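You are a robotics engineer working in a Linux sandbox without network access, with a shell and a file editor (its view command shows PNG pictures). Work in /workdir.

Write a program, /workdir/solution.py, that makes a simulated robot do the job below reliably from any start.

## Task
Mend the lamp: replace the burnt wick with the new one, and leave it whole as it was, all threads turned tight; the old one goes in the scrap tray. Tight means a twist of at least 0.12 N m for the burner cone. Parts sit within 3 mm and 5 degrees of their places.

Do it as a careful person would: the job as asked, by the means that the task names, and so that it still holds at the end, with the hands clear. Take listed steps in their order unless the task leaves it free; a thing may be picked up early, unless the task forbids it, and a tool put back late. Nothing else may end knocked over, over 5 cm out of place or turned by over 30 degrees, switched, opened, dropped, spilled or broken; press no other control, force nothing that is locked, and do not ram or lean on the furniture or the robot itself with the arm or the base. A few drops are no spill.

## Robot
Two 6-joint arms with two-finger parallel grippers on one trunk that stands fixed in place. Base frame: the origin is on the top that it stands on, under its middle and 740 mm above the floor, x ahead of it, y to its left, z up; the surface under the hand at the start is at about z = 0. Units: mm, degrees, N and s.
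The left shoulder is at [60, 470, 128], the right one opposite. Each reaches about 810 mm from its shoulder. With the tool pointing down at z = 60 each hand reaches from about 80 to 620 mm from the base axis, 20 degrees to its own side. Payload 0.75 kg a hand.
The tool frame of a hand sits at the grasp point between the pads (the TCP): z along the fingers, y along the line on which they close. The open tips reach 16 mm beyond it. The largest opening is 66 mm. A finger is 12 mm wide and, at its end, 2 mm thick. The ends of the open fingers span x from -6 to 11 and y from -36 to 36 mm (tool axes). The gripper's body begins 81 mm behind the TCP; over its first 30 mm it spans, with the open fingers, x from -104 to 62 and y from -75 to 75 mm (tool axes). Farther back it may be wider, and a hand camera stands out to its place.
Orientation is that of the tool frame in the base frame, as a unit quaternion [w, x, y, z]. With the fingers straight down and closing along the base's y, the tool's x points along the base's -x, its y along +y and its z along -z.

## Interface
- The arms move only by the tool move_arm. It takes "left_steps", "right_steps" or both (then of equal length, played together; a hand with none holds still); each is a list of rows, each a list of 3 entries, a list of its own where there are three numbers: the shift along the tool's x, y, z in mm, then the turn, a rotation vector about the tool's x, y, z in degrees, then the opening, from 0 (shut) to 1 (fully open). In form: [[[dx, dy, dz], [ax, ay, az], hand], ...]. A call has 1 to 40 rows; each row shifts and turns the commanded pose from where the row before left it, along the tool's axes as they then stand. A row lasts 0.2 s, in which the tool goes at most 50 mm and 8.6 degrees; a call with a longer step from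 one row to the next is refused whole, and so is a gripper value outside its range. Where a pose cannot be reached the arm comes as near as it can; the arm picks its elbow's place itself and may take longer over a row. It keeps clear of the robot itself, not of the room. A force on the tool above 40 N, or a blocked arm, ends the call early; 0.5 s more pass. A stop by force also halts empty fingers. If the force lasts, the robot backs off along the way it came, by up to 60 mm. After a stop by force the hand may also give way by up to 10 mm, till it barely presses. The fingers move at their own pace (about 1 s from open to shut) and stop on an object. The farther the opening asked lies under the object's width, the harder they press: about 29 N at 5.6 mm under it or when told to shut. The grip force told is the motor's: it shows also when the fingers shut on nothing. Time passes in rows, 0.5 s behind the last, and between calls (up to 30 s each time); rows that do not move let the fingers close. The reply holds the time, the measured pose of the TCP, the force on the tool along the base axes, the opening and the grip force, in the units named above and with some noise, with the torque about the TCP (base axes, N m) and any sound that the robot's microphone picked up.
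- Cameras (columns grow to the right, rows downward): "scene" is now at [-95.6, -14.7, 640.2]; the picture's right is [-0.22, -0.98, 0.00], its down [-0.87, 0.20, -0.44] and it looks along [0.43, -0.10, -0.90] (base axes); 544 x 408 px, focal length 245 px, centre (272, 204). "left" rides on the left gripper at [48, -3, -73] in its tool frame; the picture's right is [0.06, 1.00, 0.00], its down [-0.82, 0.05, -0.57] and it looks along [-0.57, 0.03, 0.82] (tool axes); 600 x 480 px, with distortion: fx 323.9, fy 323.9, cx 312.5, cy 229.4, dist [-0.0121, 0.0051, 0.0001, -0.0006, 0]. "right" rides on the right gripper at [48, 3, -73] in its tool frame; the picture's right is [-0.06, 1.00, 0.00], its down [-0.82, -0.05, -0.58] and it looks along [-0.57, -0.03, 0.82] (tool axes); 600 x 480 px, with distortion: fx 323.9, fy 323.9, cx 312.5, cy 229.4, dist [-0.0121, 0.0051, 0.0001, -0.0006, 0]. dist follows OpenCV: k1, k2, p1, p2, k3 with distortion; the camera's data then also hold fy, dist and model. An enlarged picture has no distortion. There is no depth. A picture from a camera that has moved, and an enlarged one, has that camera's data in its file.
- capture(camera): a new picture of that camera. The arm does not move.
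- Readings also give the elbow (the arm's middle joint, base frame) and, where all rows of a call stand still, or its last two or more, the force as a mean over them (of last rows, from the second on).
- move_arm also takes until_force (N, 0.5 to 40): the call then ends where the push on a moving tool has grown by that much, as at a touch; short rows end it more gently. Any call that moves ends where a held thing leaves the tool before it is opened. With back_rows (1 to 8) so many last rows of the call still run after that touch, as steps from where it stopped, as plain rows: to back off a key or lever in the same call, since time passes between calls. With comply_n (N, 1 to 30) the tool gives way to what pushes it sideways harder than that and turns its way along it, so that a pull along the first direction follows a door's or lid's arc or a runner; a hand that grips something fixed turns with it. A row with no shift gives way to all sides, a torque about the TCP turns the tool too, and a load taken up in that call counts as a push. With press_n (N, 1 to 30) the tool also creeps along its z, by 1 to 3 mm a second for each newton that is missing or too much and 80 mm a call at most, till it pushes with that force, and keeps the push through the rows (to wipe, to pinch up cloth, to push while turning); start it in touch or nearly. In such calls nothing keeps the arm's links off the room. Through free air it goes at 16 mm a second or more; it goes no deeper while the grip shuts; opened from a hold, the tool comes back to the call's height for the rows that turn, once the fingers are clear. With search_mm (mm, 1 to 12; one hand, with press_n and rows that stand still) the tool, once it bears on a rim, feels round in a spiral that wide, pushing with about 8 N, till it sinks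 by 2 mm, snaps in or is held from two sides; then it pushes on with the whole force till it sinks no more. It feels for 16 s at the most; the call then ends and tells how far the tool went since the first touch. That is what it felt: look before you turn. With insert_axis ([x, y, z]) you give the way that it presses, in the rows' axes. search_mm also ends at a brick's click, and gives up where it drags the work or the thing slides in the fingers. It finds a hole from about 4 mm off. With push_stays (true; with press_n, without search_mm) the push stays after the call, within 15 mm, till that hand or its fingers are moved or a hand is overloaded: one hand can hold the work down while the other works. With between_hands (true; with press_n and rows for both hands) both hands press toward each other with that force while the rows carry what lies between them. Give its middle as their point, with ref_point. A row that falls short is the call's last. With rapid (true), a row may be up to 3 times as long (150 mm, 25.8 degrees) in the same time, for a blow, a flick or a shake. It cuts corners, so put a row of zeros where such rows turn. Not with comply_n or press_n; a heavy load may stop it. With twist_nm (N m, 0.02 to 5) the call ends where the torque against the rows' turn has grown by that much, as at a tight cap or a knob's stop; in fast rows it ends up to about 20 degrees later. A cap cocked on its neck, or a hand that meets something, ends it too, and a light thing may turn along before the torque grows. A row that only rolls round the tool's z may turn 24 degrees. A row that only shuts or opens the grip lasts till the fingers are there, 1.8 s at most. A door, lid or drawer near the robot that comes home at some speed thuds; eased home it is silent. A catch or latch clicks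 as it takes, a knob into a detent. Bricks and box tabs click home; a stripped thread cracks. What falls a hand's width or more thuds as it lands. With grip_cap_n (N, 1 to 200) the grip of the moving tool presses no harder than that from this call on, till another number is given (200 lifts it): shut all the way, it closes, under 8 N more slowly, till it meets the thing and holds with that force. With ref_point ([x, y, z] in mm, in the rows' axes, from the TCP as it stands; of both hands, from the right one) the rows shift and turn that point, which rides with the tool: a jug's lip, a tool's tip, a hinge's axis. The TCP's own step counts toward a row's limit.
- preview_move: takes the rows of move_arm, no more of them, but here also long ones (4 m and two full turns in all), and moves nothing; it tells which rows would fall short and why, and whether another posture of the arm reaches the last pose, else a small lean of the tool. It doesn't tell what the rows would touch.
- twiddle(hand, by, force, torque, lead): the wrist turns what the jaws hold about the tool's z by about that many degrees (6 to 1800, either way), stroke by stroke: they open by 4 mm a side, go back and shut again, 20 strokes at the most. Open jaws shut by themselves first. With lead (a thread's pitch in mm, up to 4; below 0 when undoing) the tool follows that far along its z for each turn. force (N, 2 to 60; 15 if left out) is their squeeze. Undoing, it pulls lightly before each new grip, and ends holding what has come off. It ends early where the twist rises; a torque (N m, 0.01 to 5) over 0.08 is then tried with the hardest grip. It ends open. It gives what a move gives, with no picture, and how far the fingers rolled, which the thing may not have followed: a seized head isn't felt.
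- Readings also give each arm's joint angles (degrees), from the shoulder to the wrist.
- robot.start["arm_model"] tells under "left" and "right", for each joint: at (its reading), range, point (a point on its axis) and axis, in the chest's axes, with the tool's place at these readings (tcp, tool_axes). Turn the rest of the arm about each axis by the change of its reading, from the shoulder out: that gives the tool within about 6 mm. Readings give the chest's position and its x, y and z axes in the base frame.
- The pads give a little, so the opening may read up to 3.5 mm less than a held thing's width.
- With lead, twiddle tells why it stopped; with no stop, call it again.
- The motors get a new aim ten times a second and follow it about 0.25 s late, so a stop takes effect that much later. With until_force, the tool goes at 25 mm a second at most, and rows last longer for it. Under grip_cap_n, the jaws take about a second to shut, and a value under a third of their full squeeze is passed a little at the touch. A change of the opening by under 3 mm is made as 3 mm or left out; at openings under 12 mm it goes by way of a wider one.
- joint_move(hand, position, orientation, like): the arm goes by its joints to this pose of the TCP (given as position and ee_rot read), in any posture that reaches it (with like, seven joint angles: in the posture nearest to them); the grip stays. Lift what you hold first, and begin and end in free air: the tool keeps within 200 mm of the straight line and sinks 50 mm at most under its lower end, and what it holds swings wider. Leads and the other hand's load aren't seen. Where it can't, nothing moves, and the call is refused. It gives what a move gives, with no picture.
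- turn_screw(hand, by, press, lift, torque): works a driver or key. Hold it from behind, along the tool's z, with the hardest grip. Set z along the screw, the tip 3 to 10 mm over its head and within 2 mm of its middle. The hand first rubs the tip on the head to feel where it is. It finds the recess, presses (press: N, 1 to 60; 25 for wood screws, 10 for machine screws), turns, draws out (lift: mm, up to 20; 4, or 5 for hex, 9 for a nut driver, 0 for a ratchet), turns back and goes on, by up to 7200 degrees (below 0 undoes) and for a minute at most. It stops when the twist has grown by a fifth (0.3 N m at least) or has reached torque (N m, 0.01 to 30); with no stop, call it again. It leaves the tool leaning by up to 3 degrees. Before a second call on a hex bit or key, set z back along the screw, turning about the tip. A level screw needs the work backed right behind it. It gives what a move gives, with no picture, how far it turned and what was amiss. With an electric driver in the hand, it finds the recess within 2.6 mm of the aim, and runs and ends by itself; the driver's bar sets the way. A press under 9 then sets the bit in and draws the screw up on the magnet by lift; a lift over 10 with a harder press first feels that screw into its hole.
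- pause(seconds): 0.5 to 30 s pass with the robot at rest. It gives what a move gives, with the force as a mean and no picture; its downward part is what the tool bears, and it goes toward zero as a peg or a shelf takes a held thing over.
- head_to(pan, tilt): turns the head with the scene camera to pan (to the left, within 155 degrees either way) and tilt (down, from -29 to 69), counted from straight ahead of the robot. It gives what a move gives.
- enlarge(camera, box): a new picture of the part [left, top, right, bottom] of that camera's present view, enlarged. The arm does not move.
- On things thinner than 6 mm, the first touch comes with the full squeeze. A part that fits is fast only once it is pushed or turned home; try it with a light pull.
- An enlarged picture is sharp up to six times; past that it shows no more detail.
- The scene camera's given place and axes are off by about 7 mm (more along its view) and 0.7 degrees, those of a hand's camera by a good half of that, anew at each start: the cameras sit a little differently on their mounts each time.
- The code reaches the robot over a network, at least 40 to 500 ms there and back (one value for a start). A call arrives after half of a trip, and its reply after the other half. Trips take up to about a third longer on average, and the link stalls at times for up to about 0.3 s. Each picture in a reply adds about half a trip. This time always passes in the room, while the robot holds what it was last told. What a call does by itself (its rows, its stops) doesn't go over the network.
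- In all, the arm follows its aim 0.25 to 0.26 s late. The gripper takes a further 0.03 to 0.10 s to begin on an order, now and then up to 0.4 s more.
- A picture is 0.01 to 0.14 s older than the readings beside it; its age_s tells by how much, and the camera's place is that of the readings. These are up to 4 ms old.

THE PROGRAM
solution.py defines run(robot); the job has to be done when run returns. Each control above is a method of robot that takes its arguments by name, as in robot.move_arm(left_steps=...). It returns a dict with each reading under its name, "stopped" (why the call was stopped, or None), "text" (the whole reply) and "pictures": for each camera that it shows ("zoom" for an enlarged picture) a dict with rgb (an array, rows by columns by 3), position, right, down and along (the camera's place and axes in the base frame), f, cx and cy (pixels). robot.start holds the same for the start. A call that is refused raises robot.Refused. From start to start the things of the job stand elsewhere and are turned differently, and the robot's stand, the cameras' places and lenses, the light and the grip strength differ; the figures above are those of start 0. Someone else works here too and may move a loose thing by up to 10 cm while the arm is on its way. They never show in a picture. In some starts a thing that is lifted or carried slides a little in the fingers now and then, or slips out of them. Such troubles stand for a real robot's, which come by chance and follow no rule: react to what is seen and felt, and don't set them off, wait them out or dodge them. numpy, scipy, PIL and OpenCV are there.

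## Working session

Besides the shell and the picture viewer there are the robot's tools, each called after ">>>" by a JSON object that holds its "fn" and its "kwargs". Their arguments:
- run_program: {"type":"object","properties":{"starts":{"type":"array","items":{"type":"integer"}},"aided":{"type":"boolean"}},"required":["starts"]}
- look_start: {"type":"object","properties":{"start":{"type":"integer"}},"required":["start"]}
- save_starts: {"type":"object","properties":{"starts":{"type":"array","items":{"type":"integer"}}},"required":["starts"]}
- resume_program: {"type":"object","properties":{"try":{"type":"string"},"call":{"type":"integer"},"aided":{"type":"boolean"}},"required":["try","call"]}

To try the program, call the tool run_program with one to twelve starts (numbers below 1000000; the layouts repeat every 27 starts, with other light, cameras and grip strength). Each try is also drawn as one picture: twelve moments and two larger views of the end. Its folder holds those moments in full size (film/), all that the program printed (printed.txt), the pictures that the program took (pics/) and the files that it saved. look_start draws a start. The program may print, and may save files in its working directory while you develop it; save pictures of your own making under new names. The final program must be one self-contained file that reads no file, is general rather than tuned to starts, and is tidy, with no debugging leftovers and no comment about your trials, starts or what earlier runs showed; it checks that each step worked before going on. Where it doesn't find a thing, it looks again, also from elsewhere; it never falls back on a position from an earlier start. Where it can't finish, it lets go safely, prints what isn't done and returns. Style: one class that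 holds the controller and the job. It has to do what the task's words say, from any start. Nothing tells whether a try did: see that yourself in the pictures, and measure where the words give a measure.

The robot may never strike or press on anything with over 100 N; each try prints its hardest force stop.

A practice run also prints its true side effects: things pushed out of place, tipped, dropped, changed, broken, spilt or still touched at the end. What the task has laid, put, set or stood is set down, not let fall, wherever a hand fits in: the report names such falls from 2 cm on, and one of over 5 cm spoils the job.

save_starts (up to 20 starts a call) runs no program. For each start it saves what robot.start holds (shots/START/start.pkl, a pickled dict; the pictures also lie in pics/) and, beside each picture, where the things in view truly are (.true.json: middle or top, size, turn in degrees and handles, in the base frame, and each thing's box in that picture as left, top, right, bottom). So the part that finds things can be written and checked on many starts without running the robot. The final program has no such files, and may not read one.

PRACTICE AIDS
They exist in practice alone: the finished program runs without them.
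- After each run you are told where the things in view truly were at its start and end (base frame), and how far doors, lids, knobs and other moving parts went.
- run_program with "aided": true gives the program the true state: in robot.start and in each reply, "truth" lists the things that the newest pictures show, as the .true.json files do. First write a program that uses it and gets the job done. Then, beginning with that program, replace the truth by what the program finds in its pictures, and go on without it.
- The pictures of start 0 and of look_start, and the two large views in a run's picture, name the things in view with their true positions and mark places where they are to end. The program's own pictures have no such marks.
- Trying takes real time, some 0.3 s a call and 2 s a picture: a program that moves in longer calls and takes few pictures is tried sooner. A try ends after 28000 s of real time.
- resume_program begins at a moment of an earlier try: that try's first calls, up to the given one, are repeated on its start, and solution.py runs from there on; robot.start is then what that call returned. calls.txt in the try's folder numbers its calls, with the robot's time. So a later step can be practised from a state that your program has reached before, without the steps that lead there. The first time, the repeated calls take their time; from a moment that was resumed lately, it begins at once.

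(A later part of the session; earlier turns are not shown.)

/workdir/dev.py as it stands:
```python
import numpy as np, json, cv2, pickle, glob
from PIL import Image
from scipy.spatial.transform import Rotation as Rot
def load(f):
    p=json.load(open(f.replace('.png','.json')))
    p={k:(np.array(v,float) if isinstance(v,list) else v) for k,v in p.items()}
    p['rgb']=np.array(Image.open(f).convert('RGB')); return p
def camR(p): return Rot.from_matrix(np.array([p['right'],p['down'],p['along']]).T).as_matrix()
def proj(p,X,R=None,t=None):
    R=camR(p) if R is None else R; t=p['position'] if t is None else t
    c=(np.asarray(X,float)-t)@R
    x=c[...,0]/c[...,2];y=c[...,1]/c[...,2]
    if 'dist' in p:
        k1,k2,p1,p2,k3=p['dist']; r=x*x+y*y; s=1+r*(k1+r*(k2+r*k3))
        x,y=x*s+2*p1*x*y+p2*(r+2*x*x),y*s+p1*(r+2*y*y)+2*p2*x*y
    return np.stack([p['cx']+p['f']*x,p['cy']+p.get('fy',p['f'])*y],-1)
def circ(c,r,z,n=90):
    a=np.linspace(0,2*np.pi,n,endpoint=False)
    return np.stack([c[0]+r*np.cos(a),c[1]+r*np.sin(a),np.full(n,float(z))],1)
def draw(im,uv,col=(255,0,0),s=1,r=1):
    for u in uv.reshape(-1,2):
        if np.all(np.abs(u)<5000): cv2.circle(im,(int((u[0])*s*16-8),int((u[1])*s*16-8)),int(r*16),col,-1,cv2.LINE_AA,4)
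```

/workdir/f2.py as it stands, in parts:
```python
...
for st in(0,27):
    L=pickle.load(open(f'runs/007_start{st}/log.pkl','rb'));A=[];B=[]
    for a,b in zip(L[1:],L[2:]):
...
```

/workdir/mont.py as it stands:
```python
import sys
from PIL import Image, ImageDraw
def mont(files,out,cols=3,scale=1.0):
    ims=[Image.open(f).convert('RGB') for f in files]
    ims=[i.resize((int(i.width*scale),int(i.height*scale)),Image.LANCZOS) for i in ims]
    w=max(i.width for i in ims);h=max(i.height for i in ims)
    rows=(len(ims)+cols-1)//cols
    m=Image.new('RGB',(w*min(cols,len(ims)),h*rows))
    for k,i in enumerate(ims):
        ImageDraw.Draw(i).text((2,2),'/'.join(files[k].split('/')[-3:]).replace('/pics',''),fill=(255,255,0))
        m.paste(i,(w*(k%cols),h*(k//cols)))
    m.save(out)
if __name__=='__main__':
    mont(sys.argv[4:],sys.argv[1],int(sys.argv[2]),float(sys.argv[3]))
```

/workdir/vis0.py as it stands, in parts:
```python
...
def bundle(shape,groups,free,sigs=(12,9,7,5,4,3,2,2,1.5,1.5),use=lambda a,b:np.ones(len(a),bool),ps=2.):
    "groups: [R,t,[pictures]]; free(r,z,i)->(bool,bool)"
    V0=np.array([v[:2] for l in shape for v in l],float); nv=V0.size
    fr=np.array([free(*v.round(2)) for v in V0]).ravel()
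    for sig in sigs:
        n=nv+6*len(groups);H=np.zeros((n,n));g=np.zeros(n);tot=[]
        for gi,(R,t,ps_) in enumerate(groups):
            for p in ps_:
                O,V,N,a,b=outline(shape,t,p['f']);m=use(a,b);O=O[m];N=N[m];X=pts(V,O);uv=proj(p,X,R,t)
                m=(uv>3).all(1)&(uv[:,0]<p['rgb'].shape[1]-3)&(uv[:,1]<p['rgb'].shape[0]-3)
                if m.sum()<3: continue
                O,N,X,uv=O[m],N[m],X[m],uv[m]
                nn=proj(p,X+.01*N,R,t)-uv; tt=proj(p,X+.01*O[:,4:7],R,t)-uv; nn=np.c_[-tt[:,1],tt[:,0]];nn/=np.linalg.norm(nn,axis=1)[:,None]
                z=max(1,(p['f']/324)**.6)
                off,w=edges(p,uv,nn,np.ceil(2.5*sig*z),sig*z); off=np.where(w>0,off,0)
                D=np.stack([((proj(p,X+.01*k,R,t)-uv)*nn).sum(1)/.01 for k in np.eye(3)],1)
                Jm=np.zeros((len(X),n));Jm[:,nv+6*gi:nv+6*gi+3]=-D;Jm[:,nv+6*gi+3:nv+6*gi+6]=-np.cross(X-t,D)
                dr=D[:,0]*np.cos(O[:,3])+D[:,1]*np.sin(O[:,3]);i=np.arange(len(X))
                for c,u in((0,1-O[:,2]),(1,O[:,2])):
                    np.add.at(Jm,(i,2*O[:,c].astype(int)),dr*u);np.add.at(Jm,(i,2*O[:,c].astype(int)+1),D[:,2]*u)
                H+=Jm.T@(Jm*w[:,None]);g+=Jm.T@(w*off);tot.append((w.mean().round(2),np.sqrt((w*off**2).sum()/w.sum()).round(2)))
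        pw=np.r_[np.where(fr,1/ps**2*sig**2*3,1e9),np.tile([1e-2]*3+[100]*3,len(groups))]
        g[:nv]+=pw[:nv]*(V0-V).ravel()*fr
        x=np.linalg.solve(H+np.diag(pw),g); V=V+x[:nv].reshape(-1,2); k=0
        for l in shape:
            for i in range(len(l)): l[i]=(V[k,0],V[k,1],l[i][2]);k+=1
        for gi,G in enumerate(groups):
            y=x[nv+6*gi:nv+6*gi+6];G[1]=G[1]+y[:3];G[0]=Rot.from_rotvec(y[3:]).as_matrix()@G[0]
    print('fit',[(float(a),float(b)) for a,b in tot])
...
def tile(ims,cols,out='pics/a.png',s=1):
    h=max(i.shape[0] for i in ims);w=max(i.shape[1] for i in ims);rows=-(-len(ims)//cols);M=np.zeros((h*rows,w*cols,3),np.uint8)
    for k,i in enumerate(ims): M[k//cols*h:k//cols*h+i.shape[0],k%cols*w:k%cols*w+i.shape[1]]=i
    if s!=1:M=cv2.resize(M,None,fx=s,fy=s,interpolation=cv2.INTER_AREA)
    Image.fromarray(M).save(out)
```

View /workdir/pics/a.png

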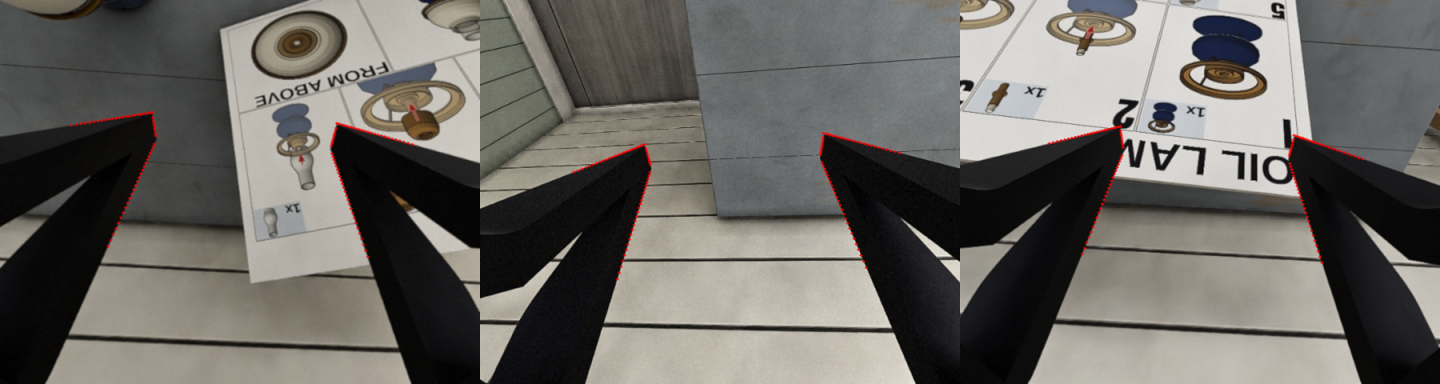

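```bash
mkdir -p /workdir/src; cd /workdir
cat > src/a_head.py <<'E'
"""Replace the burnt wick of an oil lamp with a two-armed robot.

Shade, chimney and burner cone are taken off and stood on the table, the burnt
wick goes into the scrap tray, the new one into the socket, and the lamp is put
together again. The arms' readings are some degrees off, so outlines of the
parts are fitted to the pictures, and one Kalman filter learns both where the
parts are and how arms and cameras err. Units: mm, N, s; angles in degrees.
"""
from types import SimpleNamespace

import cv2
import numpy as np
from scipy.spatial.transform import Rotation

HANDS = ("left", "right")
UP = np.array([0.0, 0.0, 1.0])

# The arm: links, safe joint ranges, and how far a command must lead a joint.
UPPER_ARM, UPPER_ARM_BEND, FOREARM, HAND = 305.84, 11.218, 300.0, 199.7
JOINT_LOW = np.array([-170.0, -70.0, 20.0, -110.0, 15.0, -165.0])
JOINT_HIGH = np.array([170.0, 66.0, 165.0, 110.0, 122.0, 165.0])
FRICTION_LEAD = np.array([0.16, 0.68, 0.42, 0.14, 0.22, 0.2])
WEIGHT_LEAD = np.array([0.0, -0.5, 0.1, 0.0, -0.15, 0.0])
FULL_OPENING = 66.0

# Turned parts as profiles of (radius, height, surface up to this point).
BASE = [
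    [(0, 0, ""), (52, 0, "blue"), (52, 6.3, "blue"), (43, 10.6, "blue"), (21, 18.6, "blue"),
     (16.7, 28, "blue"), (20.3, 38, "blue"), (40.4, 46.6, "blue"), (46, 54, "blue"),
     (45.5, 71, "blue"), (40, 78.6, "blue"), (17.7, 91, "blue"), (16.7, 96, "blue"),
     (16, 107.6, "brass"), (26.5, 108, "brass"), (26.5, 122, "brass"), (0, 122, "brass")],
    [(46, 124, ""), (57, 124, "brass"), (57, 134, "brass"), (55, 134, "brass"),
     (55, 127, "brass"), (46, 127, "brass"), (46, 124, "brass")]]
SHADE = [
    [(52, 0, ""), (52, 12.6, "white"), (51, 23, "white"), (48.9, 32, "white"), (44, 43, "white"),
     (36.7, 52.7, "white"), (28.5, 59.5, "white"), (26, 63, "white"), (26, 76, "white"),
     (23.6, 76, "white"), (23.6, 75.5, "plain"), (50, 10, "plain")]]
WICK = [
    [(0, 0, ""), (5, 0, "brass"), (5, 18, "brass"), (8.5, 18, "brass"), (8.5, 21, "brass"),
     (6, 21, "brass"), (6, 42, "brass"), (4.6, 42, "brass"), (4.6, 52, "white"), (0, 52, "white")]]

# How a surface differs from the table in brightness and warmth.
TINT = {"plain": (0, 0), "white": (4.5, 0.5), "brass": (-0.7, 5.5), "blue": (-1.5, -4),
        "dark": (-5, 0), "wood": (3, 3.5), "glass": (1, 0)}


class LampMender:
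    """Moves the arms, watches the parts and does the job."""

E
cat > src/b_motion.py <<'E'
    # ------------------------------------------------------------- kinematics

    @staticmethod
    def about(axis, degrees):
        """Rotation matrices about the x, y or z axis (0, 1, 2)."""
        angle = np.radians(degrees)
        i, j = (axis + 1) % 3, (axis + 2) % 3
        matrix = np.zeros(np.shape(angle) + (3, 3))
        matrix[..., axis, axis] = 1
        matrix[..., i, i] = matrix[..., j, j] = np.cos(angle)
        matrix[..., j, i], matrix[..., i, j] = np.sin(angle), -np.sin(angle)
        return matrix

    @staticmethod
    def turned(vector):
        """Rotation matrix of a rotation vector."""
        return cv2.Rodrigues(np.radians(np.asarray(vector, float)))[0]

    def links(self, hand, joints):
        """Elbow, wrist, grasp point and tool axes for (arrays of) joint angles."""
        q = np.moveaxis(np.asarray(joints, float), -1, 0)
        waist = self.about(2, q[0])
        elbow = self.shoulder[hand] + UPPER_ARM * (waist @ self.about(1, q[1] + UPPER_ARM_BEND))[..., 2]
        forearm = waist @ self.about(1, q[1] + q[2])
        wrist = elbow + FOREARM * forearm[..., 2]
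        axes = forearm @ self.about(2, q[3]) @ self.about(1, q[4]) @ self.about(2, q[5])
        return elbow, wrist, wrist + HAND * axes[..., 2], axes

    def solve(self, hand, point, axes):
        """Joint angles for (arrays of) tool poses; NaN where out of reach."""
        wrist = point - HAND * axes[..., 2] - self.shoulder[hand]
        span = np.linalg.norm(wrist, axis=-1)
        lean = np.arccos(wrist[..., 2] / span)
        with np.errstate(invalid="ignore"):
            upper = lean - np.arccos((span ** 2 + UPPER_ARM ** 2 - FOREARM ** 2) / (2 * span * UPPER_ARM))
            fore = lean + np.arccos((span ** 2 + FOREARM ** 2 - UPPER_ARM ** 2) / (2 * span * FOREARM))
            waist, upper, fore = np.degrees([np.arctan2(wrist[..., 1], wrist[..., 0]), upper, fore])
            rest = self.about(1, -fore) @ self.about(2, -waist) @ axes
            roll, pitch, spin = np.degrees([np.arctan2(rest[..., 1, 2], rest[..., 0, 2]),
                                            np.arccos(rest[..., 2, 2]),
                                            np.arctan2(rest[..., 2, 1], -rest[..., 2, 0])])
        upper = upper - UPPER_ARM_BEND
        return np.stack([waist, upper, fore - upper, roll, pitch, spin], -1)

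    def pointing_down(self, heading, lean=0.0):
        """Tool axes with the camera looking toward heading and the fingers leaning that way."""
        return self.about(2, heading) @ self.about(1, 180 - np.asarray(lean, float))

    def offsets(self, hand, state=None):
        """What has to be added to a hand's joint readings to get the true angles."""
        return (self.state if state is None else state)[self.slot[hand]][:6]

    def tool(self, hand, joints=None, state=None):
        """True grasp point and tool axes, by default as the hand stands now."""
        joints = self.joints[hand] if joints is None else joints
        return self.links(hand, joints + self.offsets(hand, state))[2:]

    def joints_for(self, hand, point, axes):
        """Joint readings at which the tool truly has this pose."""
        return self.solve(hand, point, axes) - self.offsets(hand)

    @staticmethod
    def within_range(joints, slack=0.0):
        return np.all((joints > JOINT_LOW - slack) & (joints < JOINT_HIGH + slack), axis=-1)

    # ----------------------------------------------------------------- motion

    def take_in(self, reply):
        """Keep the readings of a reply."""
        self.reading = reply
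        for hand in HANDS:
            w, x, y, z = reply[hand + "_ee_rot"]
            self.joints[hand] = self.solve(hand, np.array(reply[hand + "_position"], float),
                                           Rotation.from_quat([x, y, z, w]).as_matrix())
        return reply

    def width(self, hand):
        return self.reading[hand + "_grip_width"]

    def play(self, hand, commands, **options):
        """Send commanded joint angles as rows; tell whether they all ran."""
        rows = []
        point, axes = self.links(hand, self.command[hand])[2:]
        for next_point, next_axes in zip(*self.links(hand, commands)[2:]):
            turn = Rotation.from_matrix(axes.T @ next_axes).as_rotvec(degrees=True)
            pieces = int(max(np.linalg.norm(next_point - point) / 48, np.linalg.norm(turn) / 8.4)) + 1
            shift = (next_point - point) / pieces
            for _ in range(pieces):
                rows.append([(axes.T @ shift).tolist(), (turn / pieces).tolist(), self.opening[hand]])
                axes = axes @ self.turned(turn / pieces)
            point, axes = next_point, next_axes
        self.command[hand] = commands[-1]
        for first in range(0, len(rows), 40):
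            reply = self.take_in(self.robot.move_arm(**{hand + "_steps": rows[first:first + 40]}, **options))
            if reply["stopped"] or "out of reach" in reply["text"]:
                self.command[hand] = self.joints[hand] + WEIGHT_LEAD
                return False
        return True

    def follow(self, hand, path, free=True, gain=1.0, rest=1, **options):
        """Lead the joints along a path of readings, making up for their friction.

        After a move through free air the lead is known again, so the record of
        the commanded pose is set from the readings; in touch it is left alone.
        """
        commands, before = [], self.joints[hand] if free else self.goal[hand]
        lead = self.command[hand] - before
        for joints in path:
            moving = np.abs(joints - before) > 0.025
            self.way[hand] = np.where(moving, np.sign(joints - before), self.way[hand])
            full = WEIGHT_LEAD + FRICTION_LEAD * self.way[hand]
            lead = np.where(moving, lead + gain * (full - lead), lead)
            before = np.where(moving, joints, before)
            commands.append(joints + lead)
        self.goal[hand] = path[-1]
        done = self.play(hand, np.array(commands + commands[-1:] * rest), **options)
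        if free or not done:
            self.command[hand] = self.joints[hand] + (WEIGHT_LEAD + FRICTION_LEAD * self.way[hand]) * done
            self.goal[hand] = self.joints[hand]
        return done

    @staticmethod
    def easing(steps):
        """Shares of a way at which rows end: at least that many, slow at both ends."""
        count = int(np.ceil(steps)) + 2
        speed = np.minimum(np.minimum(np.arange(count) + 1, count - np.arange(count)), 3)
        return np.cumsum(speed) / speed.sum()

    def straight(self, hand, point, axes, step, start=None):
        """Joint readings along a straight line to a true pose."""
        from_point, from_axes = self.tool(hand, start)
        turn = Rotation.from_matrix(axes @ from_axes.T).as_rotvec(degrees=True)
        shares = self.easing(max(np.linalg.norm(point - from_point) / step, np.linalg.norm(turn) / 5))
        path = self.joints_for(hand, from_point + np.outer(shares, point - from_point),
                               Rotation.from_rotvec(np.outer(shares, turn), degrees=True).as_matrix() @ from_axes)
        if not self.within_range(path, 3.5).all():
            raise RuntimeError(f"the {hand} hand cannot reach where it has to go")
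        return path

    def move(self, hand, point, axes=None, step=15.0, within=None, tip=(0, 0, 0)):
        """Go straight to a true pose, and correct till the tip is within so many mm."""
        axes = self.tool(hand)[1] if axes is None else axes
        done = self.follow(hand, self.straight(hand, point, axes, step))
        for _ in range(4 if within and done else 0):
            now_point, now_axes = self.tool(hand)
            if np.linalg.norm(now_point - point + (now_axes - axes) @ tip) < within:
                break
            self.follow(hand, [self.joints_for(hand, point, axes)], gain=0.8)
        return done

    def fingers(self, hand, opening, **options):
        """Open or shut the fingers to so many mm and tell how wide they stand."""
        self.opening[hand] = float(np.clip(opening / FULL_OPENING, 0, 1))
        self.play(hand, np.array([self.command[hand]] * 3), **options)
        return self.width(hand)

E
cat > src/c_vision.py <<'E'
    # ------------------------------------------------------------- estimation

    def track(self, name, mean, sigma):
        """Give a name six or more numbers in the filter, forgetting what was known of it."""
        if name not in self.slot:
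            self.slot[name] = np.arange(len(self.state), len(self.state) + len(mean))
            self.state = np.r_[self.state, mean]
            self.covariance = np.pad(self.covariance, (0, len(mean)))
        slot = self.slot[name]
        self.state[slot] = mean
        self.covariance[slot, :] = self.covariance[:, slot] = 0
        self.doubt(name, sigma)

    def doubt(self, name, sigma):
        slot = self.slot[name][:len(sigma)]
        self.covariance[slot, slot] += np.square(sigma)

    def put(self, name, point, axes=None, hand=None, sigma=(10, 10, 0.1, 0.05, 0.05, 0)):
        """Record a thing at a pose in the base frame, or in a hand's tool frame."""
        self.things[name] = SimpleNamespace(axes=np.eye(3) if axes is None else axes, hand=hand)
        self.track(name, np.r_[point, 0, 0, 0], sigma)

    def local_pose(self, name, state=None):
        numbers = (self.state if state is None else state)[self.slot[name]]
        return numbers[:3], self.turned(numbers[3:]) @ self.things[name].axes

    def pose(self, name, state=None):
        """A thing's origin and axes in the base frame."""
        point, axes = self.local_pose(name, state)
        if self.things[name].hand:
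            tool_point, tool_axes = self.tool(self.things[name].hand, state=state)
            return tool_point + tool_axes @ point, tool_axes @ axes
        return point.copy(), axes

    def where(self, name):
        return self.pose(name)[0]

    def eye(self, view, state=None):
        """True place and axes of the camera that took a view."""
        error = (self.state if state is None else state)[self.slot[view.camera]][-6:]
        if view.camera == "scene":
            return view.point + error[:3], self.turned(error[3:]) @ view.axes
        point, axes = self.tool(view.camera, state=state)
        mount_point, mount_axes = self.mount[view.camera]
        return point + axes @ (mount_point + error[:3]), axes @ self.turned(error[3:]) @ mount_axes

    # ---------------------------------------------------------------- pictures

    def view_of(self, camera, picture):
        """A picture with its lens, and its brightness and warmth as two channels."""
        root = np.sqrt(picture["rgb"].astype(np.float32) + 4)
        tint = np.dstack([root.mean(2), root[..., 0] - root[..., 2]])
        return SimpleNamespace(
            camera=camera, tint=cv2.GaussianBlur(tint, (0, 0), 0.8), slopes={},
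            size=np.array(tint.shape[1::-1]), point=np.array(picture["position"], float),
            axes=Rotation.from_matrix(np.array([picture[k] for k in ("right", "down", "along")]).T).as_matrix(),
            focal=np.array([picture["f"], picture.get("fy", picture["f"])]),
            centre=np.array([picture["cx"], picture["cy"]]) - 0.5, lens=picture.get("dist", np.zeros(5)))

    def snap(self, camera):
        if camera in HANDS:
            moved = np.abs(self.joints[camera] - self.last_look[camera]).max()
            self.last_look[camera] = self.joints[camera]
            self.doubt(camera, np.full(6, min(0.03 + 0.006 * moved, 0.2)))
        return self.view_of(camera, self.robot.capture(camera=camera)["pictures"][camera])

    @staticmethod
    def pixels(view, points):
        """Where points, given in the camera's frame, show in the picture."""
        flat = np.clip(points[..., :2] / np.maximum(points[..., 2:], 1.0), -3, 3)
        x, y = flat[..., 0], flat[..., 1]
        k1, k2, p1, p2, k3 = view.lens
        r2 = x * x + y * y
        radial = 1 + r2 * (k1 + r2 * (k2 + r2 * k3))
        bent = np.stack([x * radial + 2 * p1 * x * y + p2 * (r2 + 2 * x * x),
                         y * radial + 2 * p2 * x * y + p1 * (r2 + 2 * y * y)], -1)
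        return view.centre + view.focal * bent

    def project(self, view, name, points, state=None):
        """Where points of a thing, given in its own frame, show in the picture."""
        eye_point, eye_axes = self.eye(view, state)
        point, axes = self.tool(view.camera, state=state) if name == "fingers" else self.pose(name, state)
        return self.pixels(view, (points @ axes.T + point - eye_point) @ eye_axes)

    # ---------------------------------------------------------------- outlines

    def finger_corners(self, hand, side):
        """Four corners along the outline of a finger, as its camera sees it."""
        y = self.width(hand) / 2
        return np.array([(15.96, y + 8.85, -13.3), (9.055, y - 1.5, 16.7), (9.055, y, 16.7),
                         (-1.8, y, 16.82), (-9.27, y, -28.18)]) * (1, side, 1)

    def in_sight(self, view, spots):
        """Which picture points lie inside the frame and beside the fingers."""
        seen = np.all((spots > 3) & (spots < view.size - 4), axis=-1)
        for side in (1, -1) if view.camera in HANDS else ():
            back, _, top, tip, root = self.project(view, "fingers", self.finger_corners(view.camera, side))
            shape = np.float32([top + 9 * (back - top), top, tip, tip + 9 * (root - tip)])
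            seen &= [cv2.pointPolygonTest(shape, (float(x), float(y)), True) < -3 for x, y in spots]
        return seen

    @staticmethod
    def cast(bands, eye, rays):
        """First band of a turned part that each ray meets, and after how many ray lengths."""
        r0, z0, r1, z1 = bands.T
        rise = np.where(np.abs(z1 - z0) < 0.01, 0.01, z1 - z0)
        slope = (r1 - r0) / rise
        radius, growth = r0 + slope * (eye[2] - z0), slope * rays[:, 2:]
        a = (rays[:, :2] ** 2).sum(1, keepdims=True) - growth ** 2
        b = (rays[:, :2] @ eye[:2])[:, None] - radius * growth
        square = b * b - a * (eye[:2] @ eye[:2] - radius ** 2)
        reach = np.full(a.shape, 1e6)
        for sign in (1, -1):
            t = (sign * np.sqrt(np.abs(square)) - b) / (a + 1e-12)
            share = (eye[2] + t * rays[:, 2:] - z0) / rise
            reach = np.where((square >= 0) & (t > 0) & (share >= 0) & (share <= 1) & (t < reach), t, reach)
        return reach.argmin(1), reach.min(1)

    def bands(self, name):
        """The conical bands of a turned thing, with their surfaces."""
        pairs = [pair for line in self.shapes[name] for pair in zip(line, line[1:])]
        return np.array([a[:2] + b[:2] for a, b in pairs], float), [b[2] for _, b in pairs]

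    def contours(self, name, eye, spacing):
        """Points and tangents of all rims and flanks that may show as edges from an eye."""
        bands, surfaces = self.bands(name)
        points, tangents = [], []
        facing = []
        for (r0, z0, r1, z1), surface in zip(bands, surfaces):
            facing.append(lambda angle, r=r0, z=z0, dr=r1 - r0, dz=z1 - z0:
                          dz * (eye[0] * np.cos(angle) + eye[1] * np.sin(angle) - r) > dr * (eye[2] - z))
            cosine = (r0 + (r1 - r0) * (eye[2] - z0) / (z1 - z0 + 1e-9)) / (np.hypot(*eye[:2]) + 1e-9)
            for sign in (1, -1) if abs(cosine) < 1 else ():
                angle = np.arctan2(eye[1], eye[0]) + sign * np.arccos(cosine)
                ends = np.array([(r * np.cos(angle), r * np.sin(angle), z) for r, z in ((r0, z0), (r1, z1))])
                length = np.linalg.norm(ends[1] - ends[0])
                count = int(length / spacing) + 1
                points.append(ends[0] + np.outer((np.arange(count) + 0.5) / count, ends[1] - ends[0]))
                tangents.append(np.tile((ends[1] - ends[0]) / length, (count, 1)))
        for k, band in enumerate(bands):
            joined = k + 1 < len(bands) and np.array_equal(bands[k + 1, :2], band[2:])
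            opens = k == 0 or not np.array_equal(bands[k - 1, 2:], band[:2])
            for (r, z), inner in [(band[2:], joined)] + [(band[:2], False)] * opens:
                angle = np.linspace(0, 2 * np.pi, int(2 * np.pi * r / spacing) + 8 * (r > 0), endpoint=False)
                if inner and surfaces[k] == surfaces[k + 1]:
                    angle = angle[facing[k](angle) != facing[k + 1](angle)]
                points.append(np.c_[r * np.cos(angle), r * np.sin(angle), np.full(len(angle), z)])
                tangents.append(np.c_[-np.sin(angle), np.cos(angle), 0 * angle])
        return np.vstack(points), np.vstack(tangents)

    def surfaces_met(self, name, eye, rays):
        """Surface and distance at which rays from the eye first meet a turned thing.

        Glass counts only on the thing whose outline is being drawn.
        """
        met, nearest = np.full(len(rays), "plain", object), np.full(len(rays), 1e6)
        for other in self.things.keys() & self.shapes.keys():
            bands, surfaces = self.bands(other)
            solid = np.array([other == name or not s.startswith("glass") for s in surfaces])
            if solid.any():
                point, axes = self.pose(other)
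                band, reach = self.cast(bands[solid], (eye - point) @ axes, rays @ axes)
                met = np.where(reach < nearest, np.array(surfaces, object)[solid][band], met)
                nearest = np.minimum(reach, nearest)
        return met, nearest

    def outline(self, view, name):
        """The edges that a thing should show: points, tangents and the change in tint across them."""
        if name in self.wires or name == "fingers":
            points, tangents, steps = self.wire_outline(view, name)
        else:
            eye = self.eye(view)[0]
            point, axes = self.pose(name)
            size = self.bands(name)[0].max()
            spacing = min(5 * np.linalg.norm(eye - point) / view.focal[0], size / 25)
            points, tangents = self.contours(name, (eye - point) @ axes, max(spacing, size / 60))
            rays = points @ axes.T + point - eye
            distance = np.linalg.norm(rays, axis=1, keepdims=True)
            aside = np.cross(rays, tangents @ axes.T)
            aside *= 0.12 / (np.linalg.norm(aside, axis=1, keepdims=True) + 1e-9)
            (back, back_at), (front, front_at) = (self.surfaces_met(name, eye, (rays + s * aside) / distance)
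                                                  for s in (-1, 1))
            gaps = np.array([back_at, front_at]) - distance.T
            keep = (gaps.max(0) > -1.5) & (gaps.min(0) > -5) & (gaps.min(0) < 5) & (back != front)
            steps = np.array([np.subtract(TINT[b.split()[0]], TINT[a.split()[0]]) for a, b in zip(back, front)])
            points, tangents, steps = points[keep], tangents[keep], steps[keep]
        if name != "fingers":
            seen = self.in_sight(view, self.project(view, name, points))
            points, tangents, steps = points[seen], tangents[seen], steps[seen]
        return SimpleNamespace(name=name, points=points, tangents=tangents,
                               steps=steps / np.maximum(np.linalg.norm(steps, axis=1, keepdims=True), 1e-6))

    def wire_outline(self, view, name):
        """Edges given as straight lines: (from, to, points, change in tint from left to right)."""
        lines = self.wires.get(name, [])
        for side in (1, -1) if name == "fingers" else ():
            back, thin, top, tip, root = self.finger_corners(view.camera, side)
            lines = lines + [(a, b, n, (-side, 0)) for a, b, n in ((back, thin, 25), (top, tip, 8), (tip, root, 25))]
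        points, tangents, steps = [], [], []
        for a, b, count, step in lines:
            along = np.subtract(b, a)
            points += [a + share * along for share in (np.arange(count) + 1) / (count + 1)]
            tangents += [along / np.linalg.norm(along)] * count
            steps += [step] * count
        return np.array(points), np.array(tangents), np.array(steps, float)

    def on_picture(self, view, edges, state=None):
        """Picture points of an outline and the unit normals there."""
        spots, ahead = self.project(view, edges.name, np.array([edges.points, edges.points + 0.01 * edges.tangents]), state)
        along = ahead - spots
        return spots, along[:, ::-1] * (-1, 1) / (np.linalg.norm(along, axis=1, keepdims=True) + 1e-12)

    # ----------------------------------------------------------------- fitting

    @staticmethod
    def agreement(slope, steps):
        """How well slopes of tint bear out expected steps, from -1 to 1; no step expects any edge."""
        along = slope[..., 0] * steps[..., 0] + slope[..., 1] * steps[..., 1]
        strength = np.where(steps.any(-1), along, 0.5 * np.abs(slope[..., 0]))
        return strength, strength / (np.abs(strength) + 0.35)

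    def best_shifts(self, view, edges, radius, count=1):
        """Shifts within a radius (pixels) that lay an outline best on the picture, with their scores."""
        spots, normals = self.on_picture(view, edges)
        signed = np.flatnonzero(edges.steps.any(1))
        if len(signed) < 8:
            return []
        stride = 2 if np.ptp(spots, axis=0).max() > 70 else 1
        if stride not in view.slopes:
            smooth = cv2.GaussianBlur(view.tint, (0, 0), 0.4 + 1.3 * (stride - 1))
            slopes = np.dstack([np.gradient(smooth, axis=1), np.gradient(smooth, axis=0)]) * stride
            view.slopes[stride] = np.pad(slopes, ((160, 160), (160, 160), (0, 0)))
        shifts = np.arange(-int(min(radius, 150)), int(min(radius, 150)) + 1, stride)
        signed = signed[::len(signed) // 150 + 1]
        score = np.zeros((len(shifts), len(shifts)), np.float32)
        for k in signed:
            x, y = np.clip(np.round(spots[k]), 0, view.size - 1).astype(int) + 160 + shifts[0]
            window = view.slopes[stride][y:y + len(shifts) * stride:stride, x:x + len(shifts) * stride:stride]
            strength = window @ np.float32(np.outer(normals[k], edges.steps[k]).ravel())
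            score += strength / (np.abs(strength) + 0.35) / len(signed)
        found = []
        for _ in range(count):
            row, column = np.unravel_index(score.argmax(), score.shape)
            found.append((score[row, column], np.array([shifts[column], shifts[row]], float)))
            score[max(row - 3, 0):row + 4, max(column - 3, 0):column + 4] = -1
        return found

    def nearest_edges(self, view, edges, spots, normals, spread):
        """For each outline point the offset to the likeliest edge along its normal, and its weight."""
        along = np.arange(-np.ceil(2.5 * spread) - 1, np.ceil(2.5 * spread) + 1.1, 0.5)
        line = np.float32(spots[:, None] + normals[:, None] * along[:, None])
        tint = cv2.remap(view.tint, line, None, cv2.INTER_CUBIC, borderMode=cv2.BORDER_REPLICATE)
        strength, score = self.agreement(2 * np.gradient(tint, axis=1), edges.steps[:, None])
        peak = (strength[:, 1:-1] >= strength[:, 2:]) & (strength[:, 1:-1] > strength[:, :-2])
        weight = peak * np.maximum(score[:, 1:-1], 0) * np.exp(-0.5 * (along[1:-1] / spread) ** 2)
        row, best = np.arange(len(spots)), weight.argmax(1)
        before, top, after = (strength[row, best + k] for k in range(3))
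        offset = along[best + 1] + 0.25 * (before - after) / np.minimum(before + after - 2 * top, -1e-6)
        return np.clip(offset, along[0], along[-1]), weight[row, best]

    def fit(self, view, edges, shift, loose):
        """Lay an outline on the picture's edges, starting from a shift.

        The thing's pose is given the extra doubt `loose`. Returns the quality of
        the fit and its normal equations, without changing the filter.
        """
        own = self.slot.get(edges.name, np.zeros(0, int))
        free = np.r_[self.slot[view.camera], own]
        prior = self.covariance[np.ix_(free, free)] + np.diag(np.r_[np.zeros(len(free) - len(own)), np.square(loose)])
        state = self.state.copy()
        aim = self.on_picture(view, edges)[0] + shift
        for round_, spread in enumerate((2, 2, 3, 2.5, 2, 1.5, 1.2, 1, 1, 1)):
            spots, normals = self.on_picture(view, edges, state)
            if round_ < 2:
                offset, weight = ((aim - spots) * normals).sum(1), np.ones(len(spots))
            else:
                offset, weight = self.nearest_edges(view, edges, spots, normals, spread)
            if round_ in (0, 2, 6):
                slope = np.zeros((len(spots), len(free)))
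                for column, index in enumerate(free):
                    nudged = state.copy()
                    nudged[index] += 0.01
                    slope[:, column] = ((self.project(view, edges.name, edges.points, nudged) - spots) * normals).sum(1) * 100
            weighted = slope.T * weight / (0.4 * spread) ** 2 * min(1.0, 60 / len(spots))
            matrix = weighted @ slope
            vector = weighted @ (offset + slope @ (state - self.state)[free])
            gain = np.linalg.solve(np.eye(len(free)) + matrix @ prior, vector)
            state[free] = self.state[free] + prior @ gain
        strain = gain @ prior @ gain
        return SimpleNamespace(quality=weight[edges.steps.any(1)].mean(), strain=strain, state=state, free=free,
                               matrix=matrix, vector=vector, evidence=vector @ prior @ gain)

    def adopt(self, name, found, loose):
        """Put a fit into the filter; a thing that is clearly not where it was has moved."""
        free, unit = found.free, np.eye(len(found.free))
        prior = self.covariance[np.ix_(free, free)]
        unmoved = found.vector @ prior @ np.linalg.solve(unit + found.matrix @ prior, found.vector)
        if found.evidence - unmoved > 12:
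            self.doubt(name, loose)
        gain = self.covariance[:, free] @ np.linalg.inv(unit + found.matrix @ self.covariance[np.ix_(free, free)])
        self.state = self.state + gain @ found.vector
        self.covariance = self.covariance - gain @ found.matrix @ self.covariance[free]
        self.covariance = (self.covariance + self.covariance.T) / 2

    def measure(self, view, name, radius=25, loose=(15, 15, 0, 0, 0, 0), least=0.4):
        """Fit a thing near where it is believed to be; tell whether it was seen."""
        loose = () if name == "fingers" else loose
        edges = self.outline(view, name)
        if edges.steps.any(1).sum() < 20:
            return False
        fits = [self.fit(view, edges, shift, loose) for _, shift in self.best_shifts(view, edges, radius, 3)]
        found = max(fits, key=lambda f: f.quality - 0.002 * f.strain)
        self.last_fit = found
        if found.quality < least or found.strain > 40:
            return False
        self.adopt(name, found, loose)
        return True

E
cat > src/e_job.py <<'E'
    def __init__(self, robot):
        self.robot = robot
        self.state, self.covariance, self.slot = np.zeros(0), np.zeros((0, 0)), {}
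        self.things, self.shapes, self.wires = {}, {}, {}
        self.shoulder, self.mount, self.joints = {}, {}, {}
        for hand, side in zip(HANDS, (1, -1)):
            self.shoulder[hand] = np.add(robot.start["chest position"], robot.start["arm_model"][hand]["point"][1])
            lens_axes = np.array([(0.0599 * side, 0.9982, 0), (-0.8165, 0.049 * side, -0.5753), (-0.5743, 0.0344 * side, 0.818)])
            self.mount[hand] = np.array([47.85, -2.9 * side, -72.95]), Rotation.from_matrix(lens_axes.T).as_matrix()
            self.track(hand, np.zeros(12), [1, 1, 1.2, 2, 2.5, 2] + [3, 2.5, 4] + [0.3] * 3)
        self.track("scene", np.zeros(6), [5] * 3 + [0.5] * 3)
        self.take_in(robot.start)
        self.opening = {hand: 1.0 for hand in HANDS}
        self.way = {hand: np.zeros(6) for hand in HANDS}
        self.command, self.goal, self.last_look = dict(self.joints), dict(self.joints), dict(self.joints)

    @staticmethod
    def raised(shape, height):
        return [[(r, z + height, surface) for r, z, surface in line] for line in shape]
E
cat > build.py <<'E'
import sys,glob
src=''.join(open(f).read() for f in sorted(glob.glob('src/*.py')))
open('core.py','w').write(src)
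if len(sys.argv)>1: open('solution.py','w').write(src+''.join('\n\n'+open(f).read() for f in sys.argv[1:] if f!='final'))
E
cat > t1.py <<'E'
from core import *
import dev,pickle,glob,time,sys
from vis0 import tile
np.set_printoptions(precision=2,suppress=True,linewidth=190)
class R: pass
def over(m,v,rgb,names):
    im=rgb.copy()
    for n in names:
        e=m.outline(v,n); uv=m.project(v,n,e.points)+.5; s=e.steps.any(1); dev.draw(im,uv[s],r=.7); dev.draw(im,uv[~s],(0,255,0),r=.7)
    return im
if __name__=='__main__':
  for st in(0,27):
    d=f'runs/007_start{st}';L=pickle.load(open(d+'/log.pkl','rb'));r=R();r.start=L[0];m=LampMender(r)
    fs=sorted(glob.glob(d+'/pics/*_left.png'));ns=[x['n'] for x in L if 'left' in x['pictures']]
    m.shapes['lamp']=BASE+m.raised(SHADE,127);m.shapes['wick']=WICK
    m.put('lamp',[213,139,0],sigma=[.3,.3,.1,.02,.02,0]);m.put('wick',[212,-83,0],sigma=[.3,.3,.1,.02,.02,0]);ims=[];out=[]
    for f,n in zip(fs,ns):
        m.take_in(L[max(0,n-1)]);p=dev.load(f);v=m.view_of('left',p);t=time.time()
        if n<3: print('fingers',m.measure(v,'fingers',30),m.last_fit.quality,m.state[6:12])
        if n==0: continue
        m.doubt('left',np.full(6,.25))
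        a=m.measure(v,'lamp',45);qa=m.last_fit.quality;b=a and m.measure(v,'wick',12)
        if a and b and qa>.5: out.append((m.joints['left'].copy(),m.offsets('left').copy(),m.covariance[:6,:6].copy()))
        if st==0 and n>30: print(n,a,round(qa,2),b,round(m.last_fit.quality,2),m.joints['left'].round(),m.offsets('left'),m.where('lamp')[:2],round(time.time()-t,2))
        if n in(2,44,62,86,100,110):ims.append(over(m,v,p['rgb'],['lamp','wick','fingers']))
    pickle.dump(out,open(f'off{st}.pkl','wb'))
    if st==0: tile(ims,3,s=.8)
E
python3 build.py; python3 t1.py
```

```text
fingers False 0.14545781892238804 [0. 0. 0. 0. 0. 0.]
fingers False 0.11842675248061531 [0. 0. 0. 0. 0. 0.]
32 True 0.44 True 0.49 [-66. -12.  90.   0. 101.  -0.] [-1.01  0.71 -0.74  0.5  -1.44 -1.29] [213.02 138.54] 0.07
35 True 0.44 True 0.46 [-66. -12.  90.   0. 101.  -1.] [-1.01  0.72 -0.73  0.48 -1.44 -1.25] [213.02 138.54] 0.07
38 True 0.44 True 0.48 [-66. -12.  90.   0. 101.  -0.] [-0.92  0.75 -0.8   0.41 -1.44 -1.1 ] [213.02 138.55] 0.07
40 True 0.41 False 0.41 [-58.  -0.  73.   0. 110.  -5.] [-0.66  0.57 -0.8   0.3  -1.15 -1.01] [213.06 138.55] 0.04
42 True 0.4 True 0.53 [-65.   5.  65.  -4. 113. -55.] [-0.73 -0.14 -0.42 -0.01 -1.16 -1.09] [213.07 138.58] 0.07
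44 True 0.44 False 0.44 [-59.  18.  49. -14. 124. -52.] [-0.3   0.12 -1.57 -0.43 -0.44 -0.71] [213.23 138.6 ] 0.04
46 True 0.51 True 0.51 [-95. -24.  97.  10.  96. -39.] [-0.81 -0.22 -1.11 -0.01 -0.78 -0.15] [213.42 138.53] 0.07
48 True 0.54 True 0.54 [-56.  24.  41.  -7. 125. -33.] [-0.75  0.16 -1.88  0.27 -0.7  -0.22] [213.39 138.49] 0.07
50 True 0.42 True 0.52 [-81.   1.  73.   2. 109.  -4.] [-1.19  0.5  -2.16  0.45 -0.3  -0.31] [213.45 138.51] 0.07
52 True 0.43 False 0.43 [-54.  -7.  85.  -1. 118.  -6.] [-1.27  0.55 -2.07  0.64 -0.45 -0.39] [213.45 138.51] 0.04
54 False 0.38 False 0.38 [-68.  -8.  84.   8.  98. -55.] [-1.27  0.55 -2.07  0.64 -0.45 -0.39] [213.45 138.51] 0.04
56 True 0.41 False 0.41 [-67. -18.  94.  -4.  98.  55.] [-1.52  0.47 -2.02  0.67 -0.26 -0.31] [213.46 138.5 ] 0.04
58 False 0.34 False 0.34 [-80.  -0.  78.   4. 105.  21.] [-1.52  0.47 -2.02  0.67 -0.26 -0.31] [213.46 138.5 ] 0.04
60 True 0.42 True 0.52 [-76.  -1.  75.  11. 113.  45.] [-1.31  0.71 -2.2   0.45 -0.38 -0.21] [213.47 138.52] 0.07
62 True 0.48 True 0.48 [-61. -18.  97.   2. 109.   5.] [-1.07  0.27 -1.49  0.37 -0.63 -0.28] [213.51 138.54] 0.07
64 True 0.46 False 0.46 [-94. -17.  94.  11. 111.  37.] [-1.68 -0.01 -1.34  0.48 -0.66 -0.44] [213.53 138.47] 0.04
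66 True 0.5 False 0.22 [-48.  -8.  87.  -8. 111. -35.] [-0.92  0.27 -1.59  0.2  -0.56 -0.57] [213.58 138.4 ] 0.07
68 True 0.61 True 0.53 [-70.   4.  67.   4.  97. -13.] [-0.83 -0.37 -1.6   0.02 -0.36 -0.88] [213.58 138.41] 0.06
70 True 0.65 True 0.53 [-86. -20. 101.   8. 111.  19.] [-1.53 -0.75 -1.17  0.28 -0.48 -0.73] [213.6  138.38] 0.07
72 True 0.48 True 0.49 [-73. -20. 100.   3.  96. -24.] [-1.36 -0.3  -1.14  0.43 -0.63 -0.67] [213.6 138.4] 0.07
74 True 0.51 True 0.46 [-71. -32. 110.   6.  83. -12.] [-1.23 -0.29 -1.18  0.33 -0.47 -0.88] [213.61 138.41] 0.08
76 True 0.46 False 0.46 [-58. -14.  93.  -2. 105. -23.] [-1.38  0.05 -1.31  0.5  -0.7  -1.11] [213.62 138.39] 0.05
78 True 0.47 False 0.47 [-55. -14.  96.  -9. 112. -32.] [-1.37 -0.17 -1.25  0.46 -0.71 -1.02] [213.62 138.4 ] 0.04
80 True 0.43 False 0.43 [-71.   1.  72.  -6. 110. -53.] [-1.08  0.08 -1.3   0.37 -0.83 -0.76] [213.62 138.4 ] 0.04
82 False 0.38 False 0.38 [-57. -16.  94. -11.  86.  40.] [-1.08  0.08 -1.3   0.37 -0.83 -0.76] [213.62 138.4 ] 0.04
84 True 0.44 True 0.49 [-51. -18.  95.  -5.  90.  29.] [-0.81 -0.08 -1.17  0.24 -0.75 -0.43] [213.63 138.39] 0.07
86 True 0.41 False 0.41 [-57. -17.  93.   7.  96. -47.] [-1.54 -0.05 -0.76  0.77 -1.22 -0.35] [213.64 138.39] 0.04
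88 True 0.42 True 0.5 [-68.   1.  70.   1. 109. -17.] [-1.03  0.13 -1.01  0.42 -1.11 -0.34] [213.63 138.42] 0.07
90 True 0.56 True 0.51 [-84.   1.  76.   0. 109. -20.] [-1.39  0.37 -1.52  0.62 -0.63 -0.72] [213.64 138.42] 0.07
92 False 0.38 False 0.38 [-71.  -8.  87.   1.  96.  24.] [-1.39  0.37 -1.52  0.62 -0.63 -0.72] [213.64 138.42] 0.04
94 True 0.42 False 0.42 [-65.  -6.  80.   1. 105. -18.] [-1.15  0.31 -1.44  0.48 -0.65 -0.75] [213.64 138.42] 0.04
96 False 0.36 False 0.36 [-78.   0.  76.  12.  94. -51.] [-1.15  0.31 -1.44  0.48 -0.65 -0.75] [213.64 138.42] 0.04
98 False 0.38 False 0.38 [-88. -11.  89.  14.  85. -33.] [-1.15  0.31 -1.44  0.48 -0.65 -0.75] [213.64 138.42] 0.04
100 True 0.55 False 0.55 [-47. -15.  94.  -2. 112. -10.] [-1.04 -0.25 -0.96  0.45 -0.86 -0.34] [213.64 138.42] 0.04
102 True 0.43 True 0.55 [-60.  18.  49.   5. 126.  12.] [-1.07  0.25 -1.13  0.34 -1.03 -0.44] [213.65 138.45] 0.07
104 False 0.35 False 0.35 [-79. -10.  88.  17.  89. -52.] [-1.07  0.25 -1.13  0.34 -1.03 -0.44] [213.65 138.45] 0.04
106 True 0.47 True 0.53 [-80.  15.  56.  -3. 118. -28.] [-1.25  0.45 -1.65  0.47 -0.65 -0.49] [213.64 138.46] 0.07
108 False 0.53 False 0.53 [-79. -11.  91.  -8.  93.  62.] [-1.25  0.45 -1.65  0.47 -0.65 -0.49] [213.64 138.46] 0.01
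110 True 0.48 True 0.52 [-71. -11.  87.  -5. 119. -22.] [-1.1   0.1  -1.1   0.4  -0.8  -0.37] [213.64 138.49] 0.07
113 False 0.52 False 0.52 [-60.  26.  48.   1. 101.  24.] [-1.1   0.1  -1.1   0.4  -0.8  -0.37] [213.64 138.49] 0.01
115 False 0.52 False 0.52 [-60.  27.  55.   2.  97.   8.] [-1.1   0.1  -1.1   0.4  -0.8  -0.37] [213.64 138.49] 0.01
117 False 0.52 False 0.52 [-60.  27.  68.   2.  82.  -6.] [-1.1   0.1  -1.1   0.4  -0.8  -0.37] [213.64 138.49] 0.01
119 False 0.52 False 0.52 [-60.  27.  75.   1.  74.   9.] [-1.1   0.1  -1.1   0.4  -0.8  -0.37] [213.64 138.49] 0.01
121 False 0.52 False 0.52 [-60.  31.  75.   2.  72.   2.] [-1.1   0.1  -1.1   0.4  -0.8  -0.37] [213.64 138.49] 0.01
123 False 0.52 False 0.52 [-60.  31.  68.   2.  83.  14.] [-1.1   0.1  -1.1   0.4  -0.8  -0.37] [213.64 138.49] 0.01
125 False 0.52 False 0.52 [-60.  24.  64.  -0.  87.  24.] [-1.1   0.1  -1.1   0.4  -0.8  -0.37] [213.64 138.49] 0.01
fingers False 0.12155614593554741 [0. 0. 0. 0. 0. 0.]
fingers False 0.1203935392343801 [0. 0. 0. 0. 0. 0.]
```

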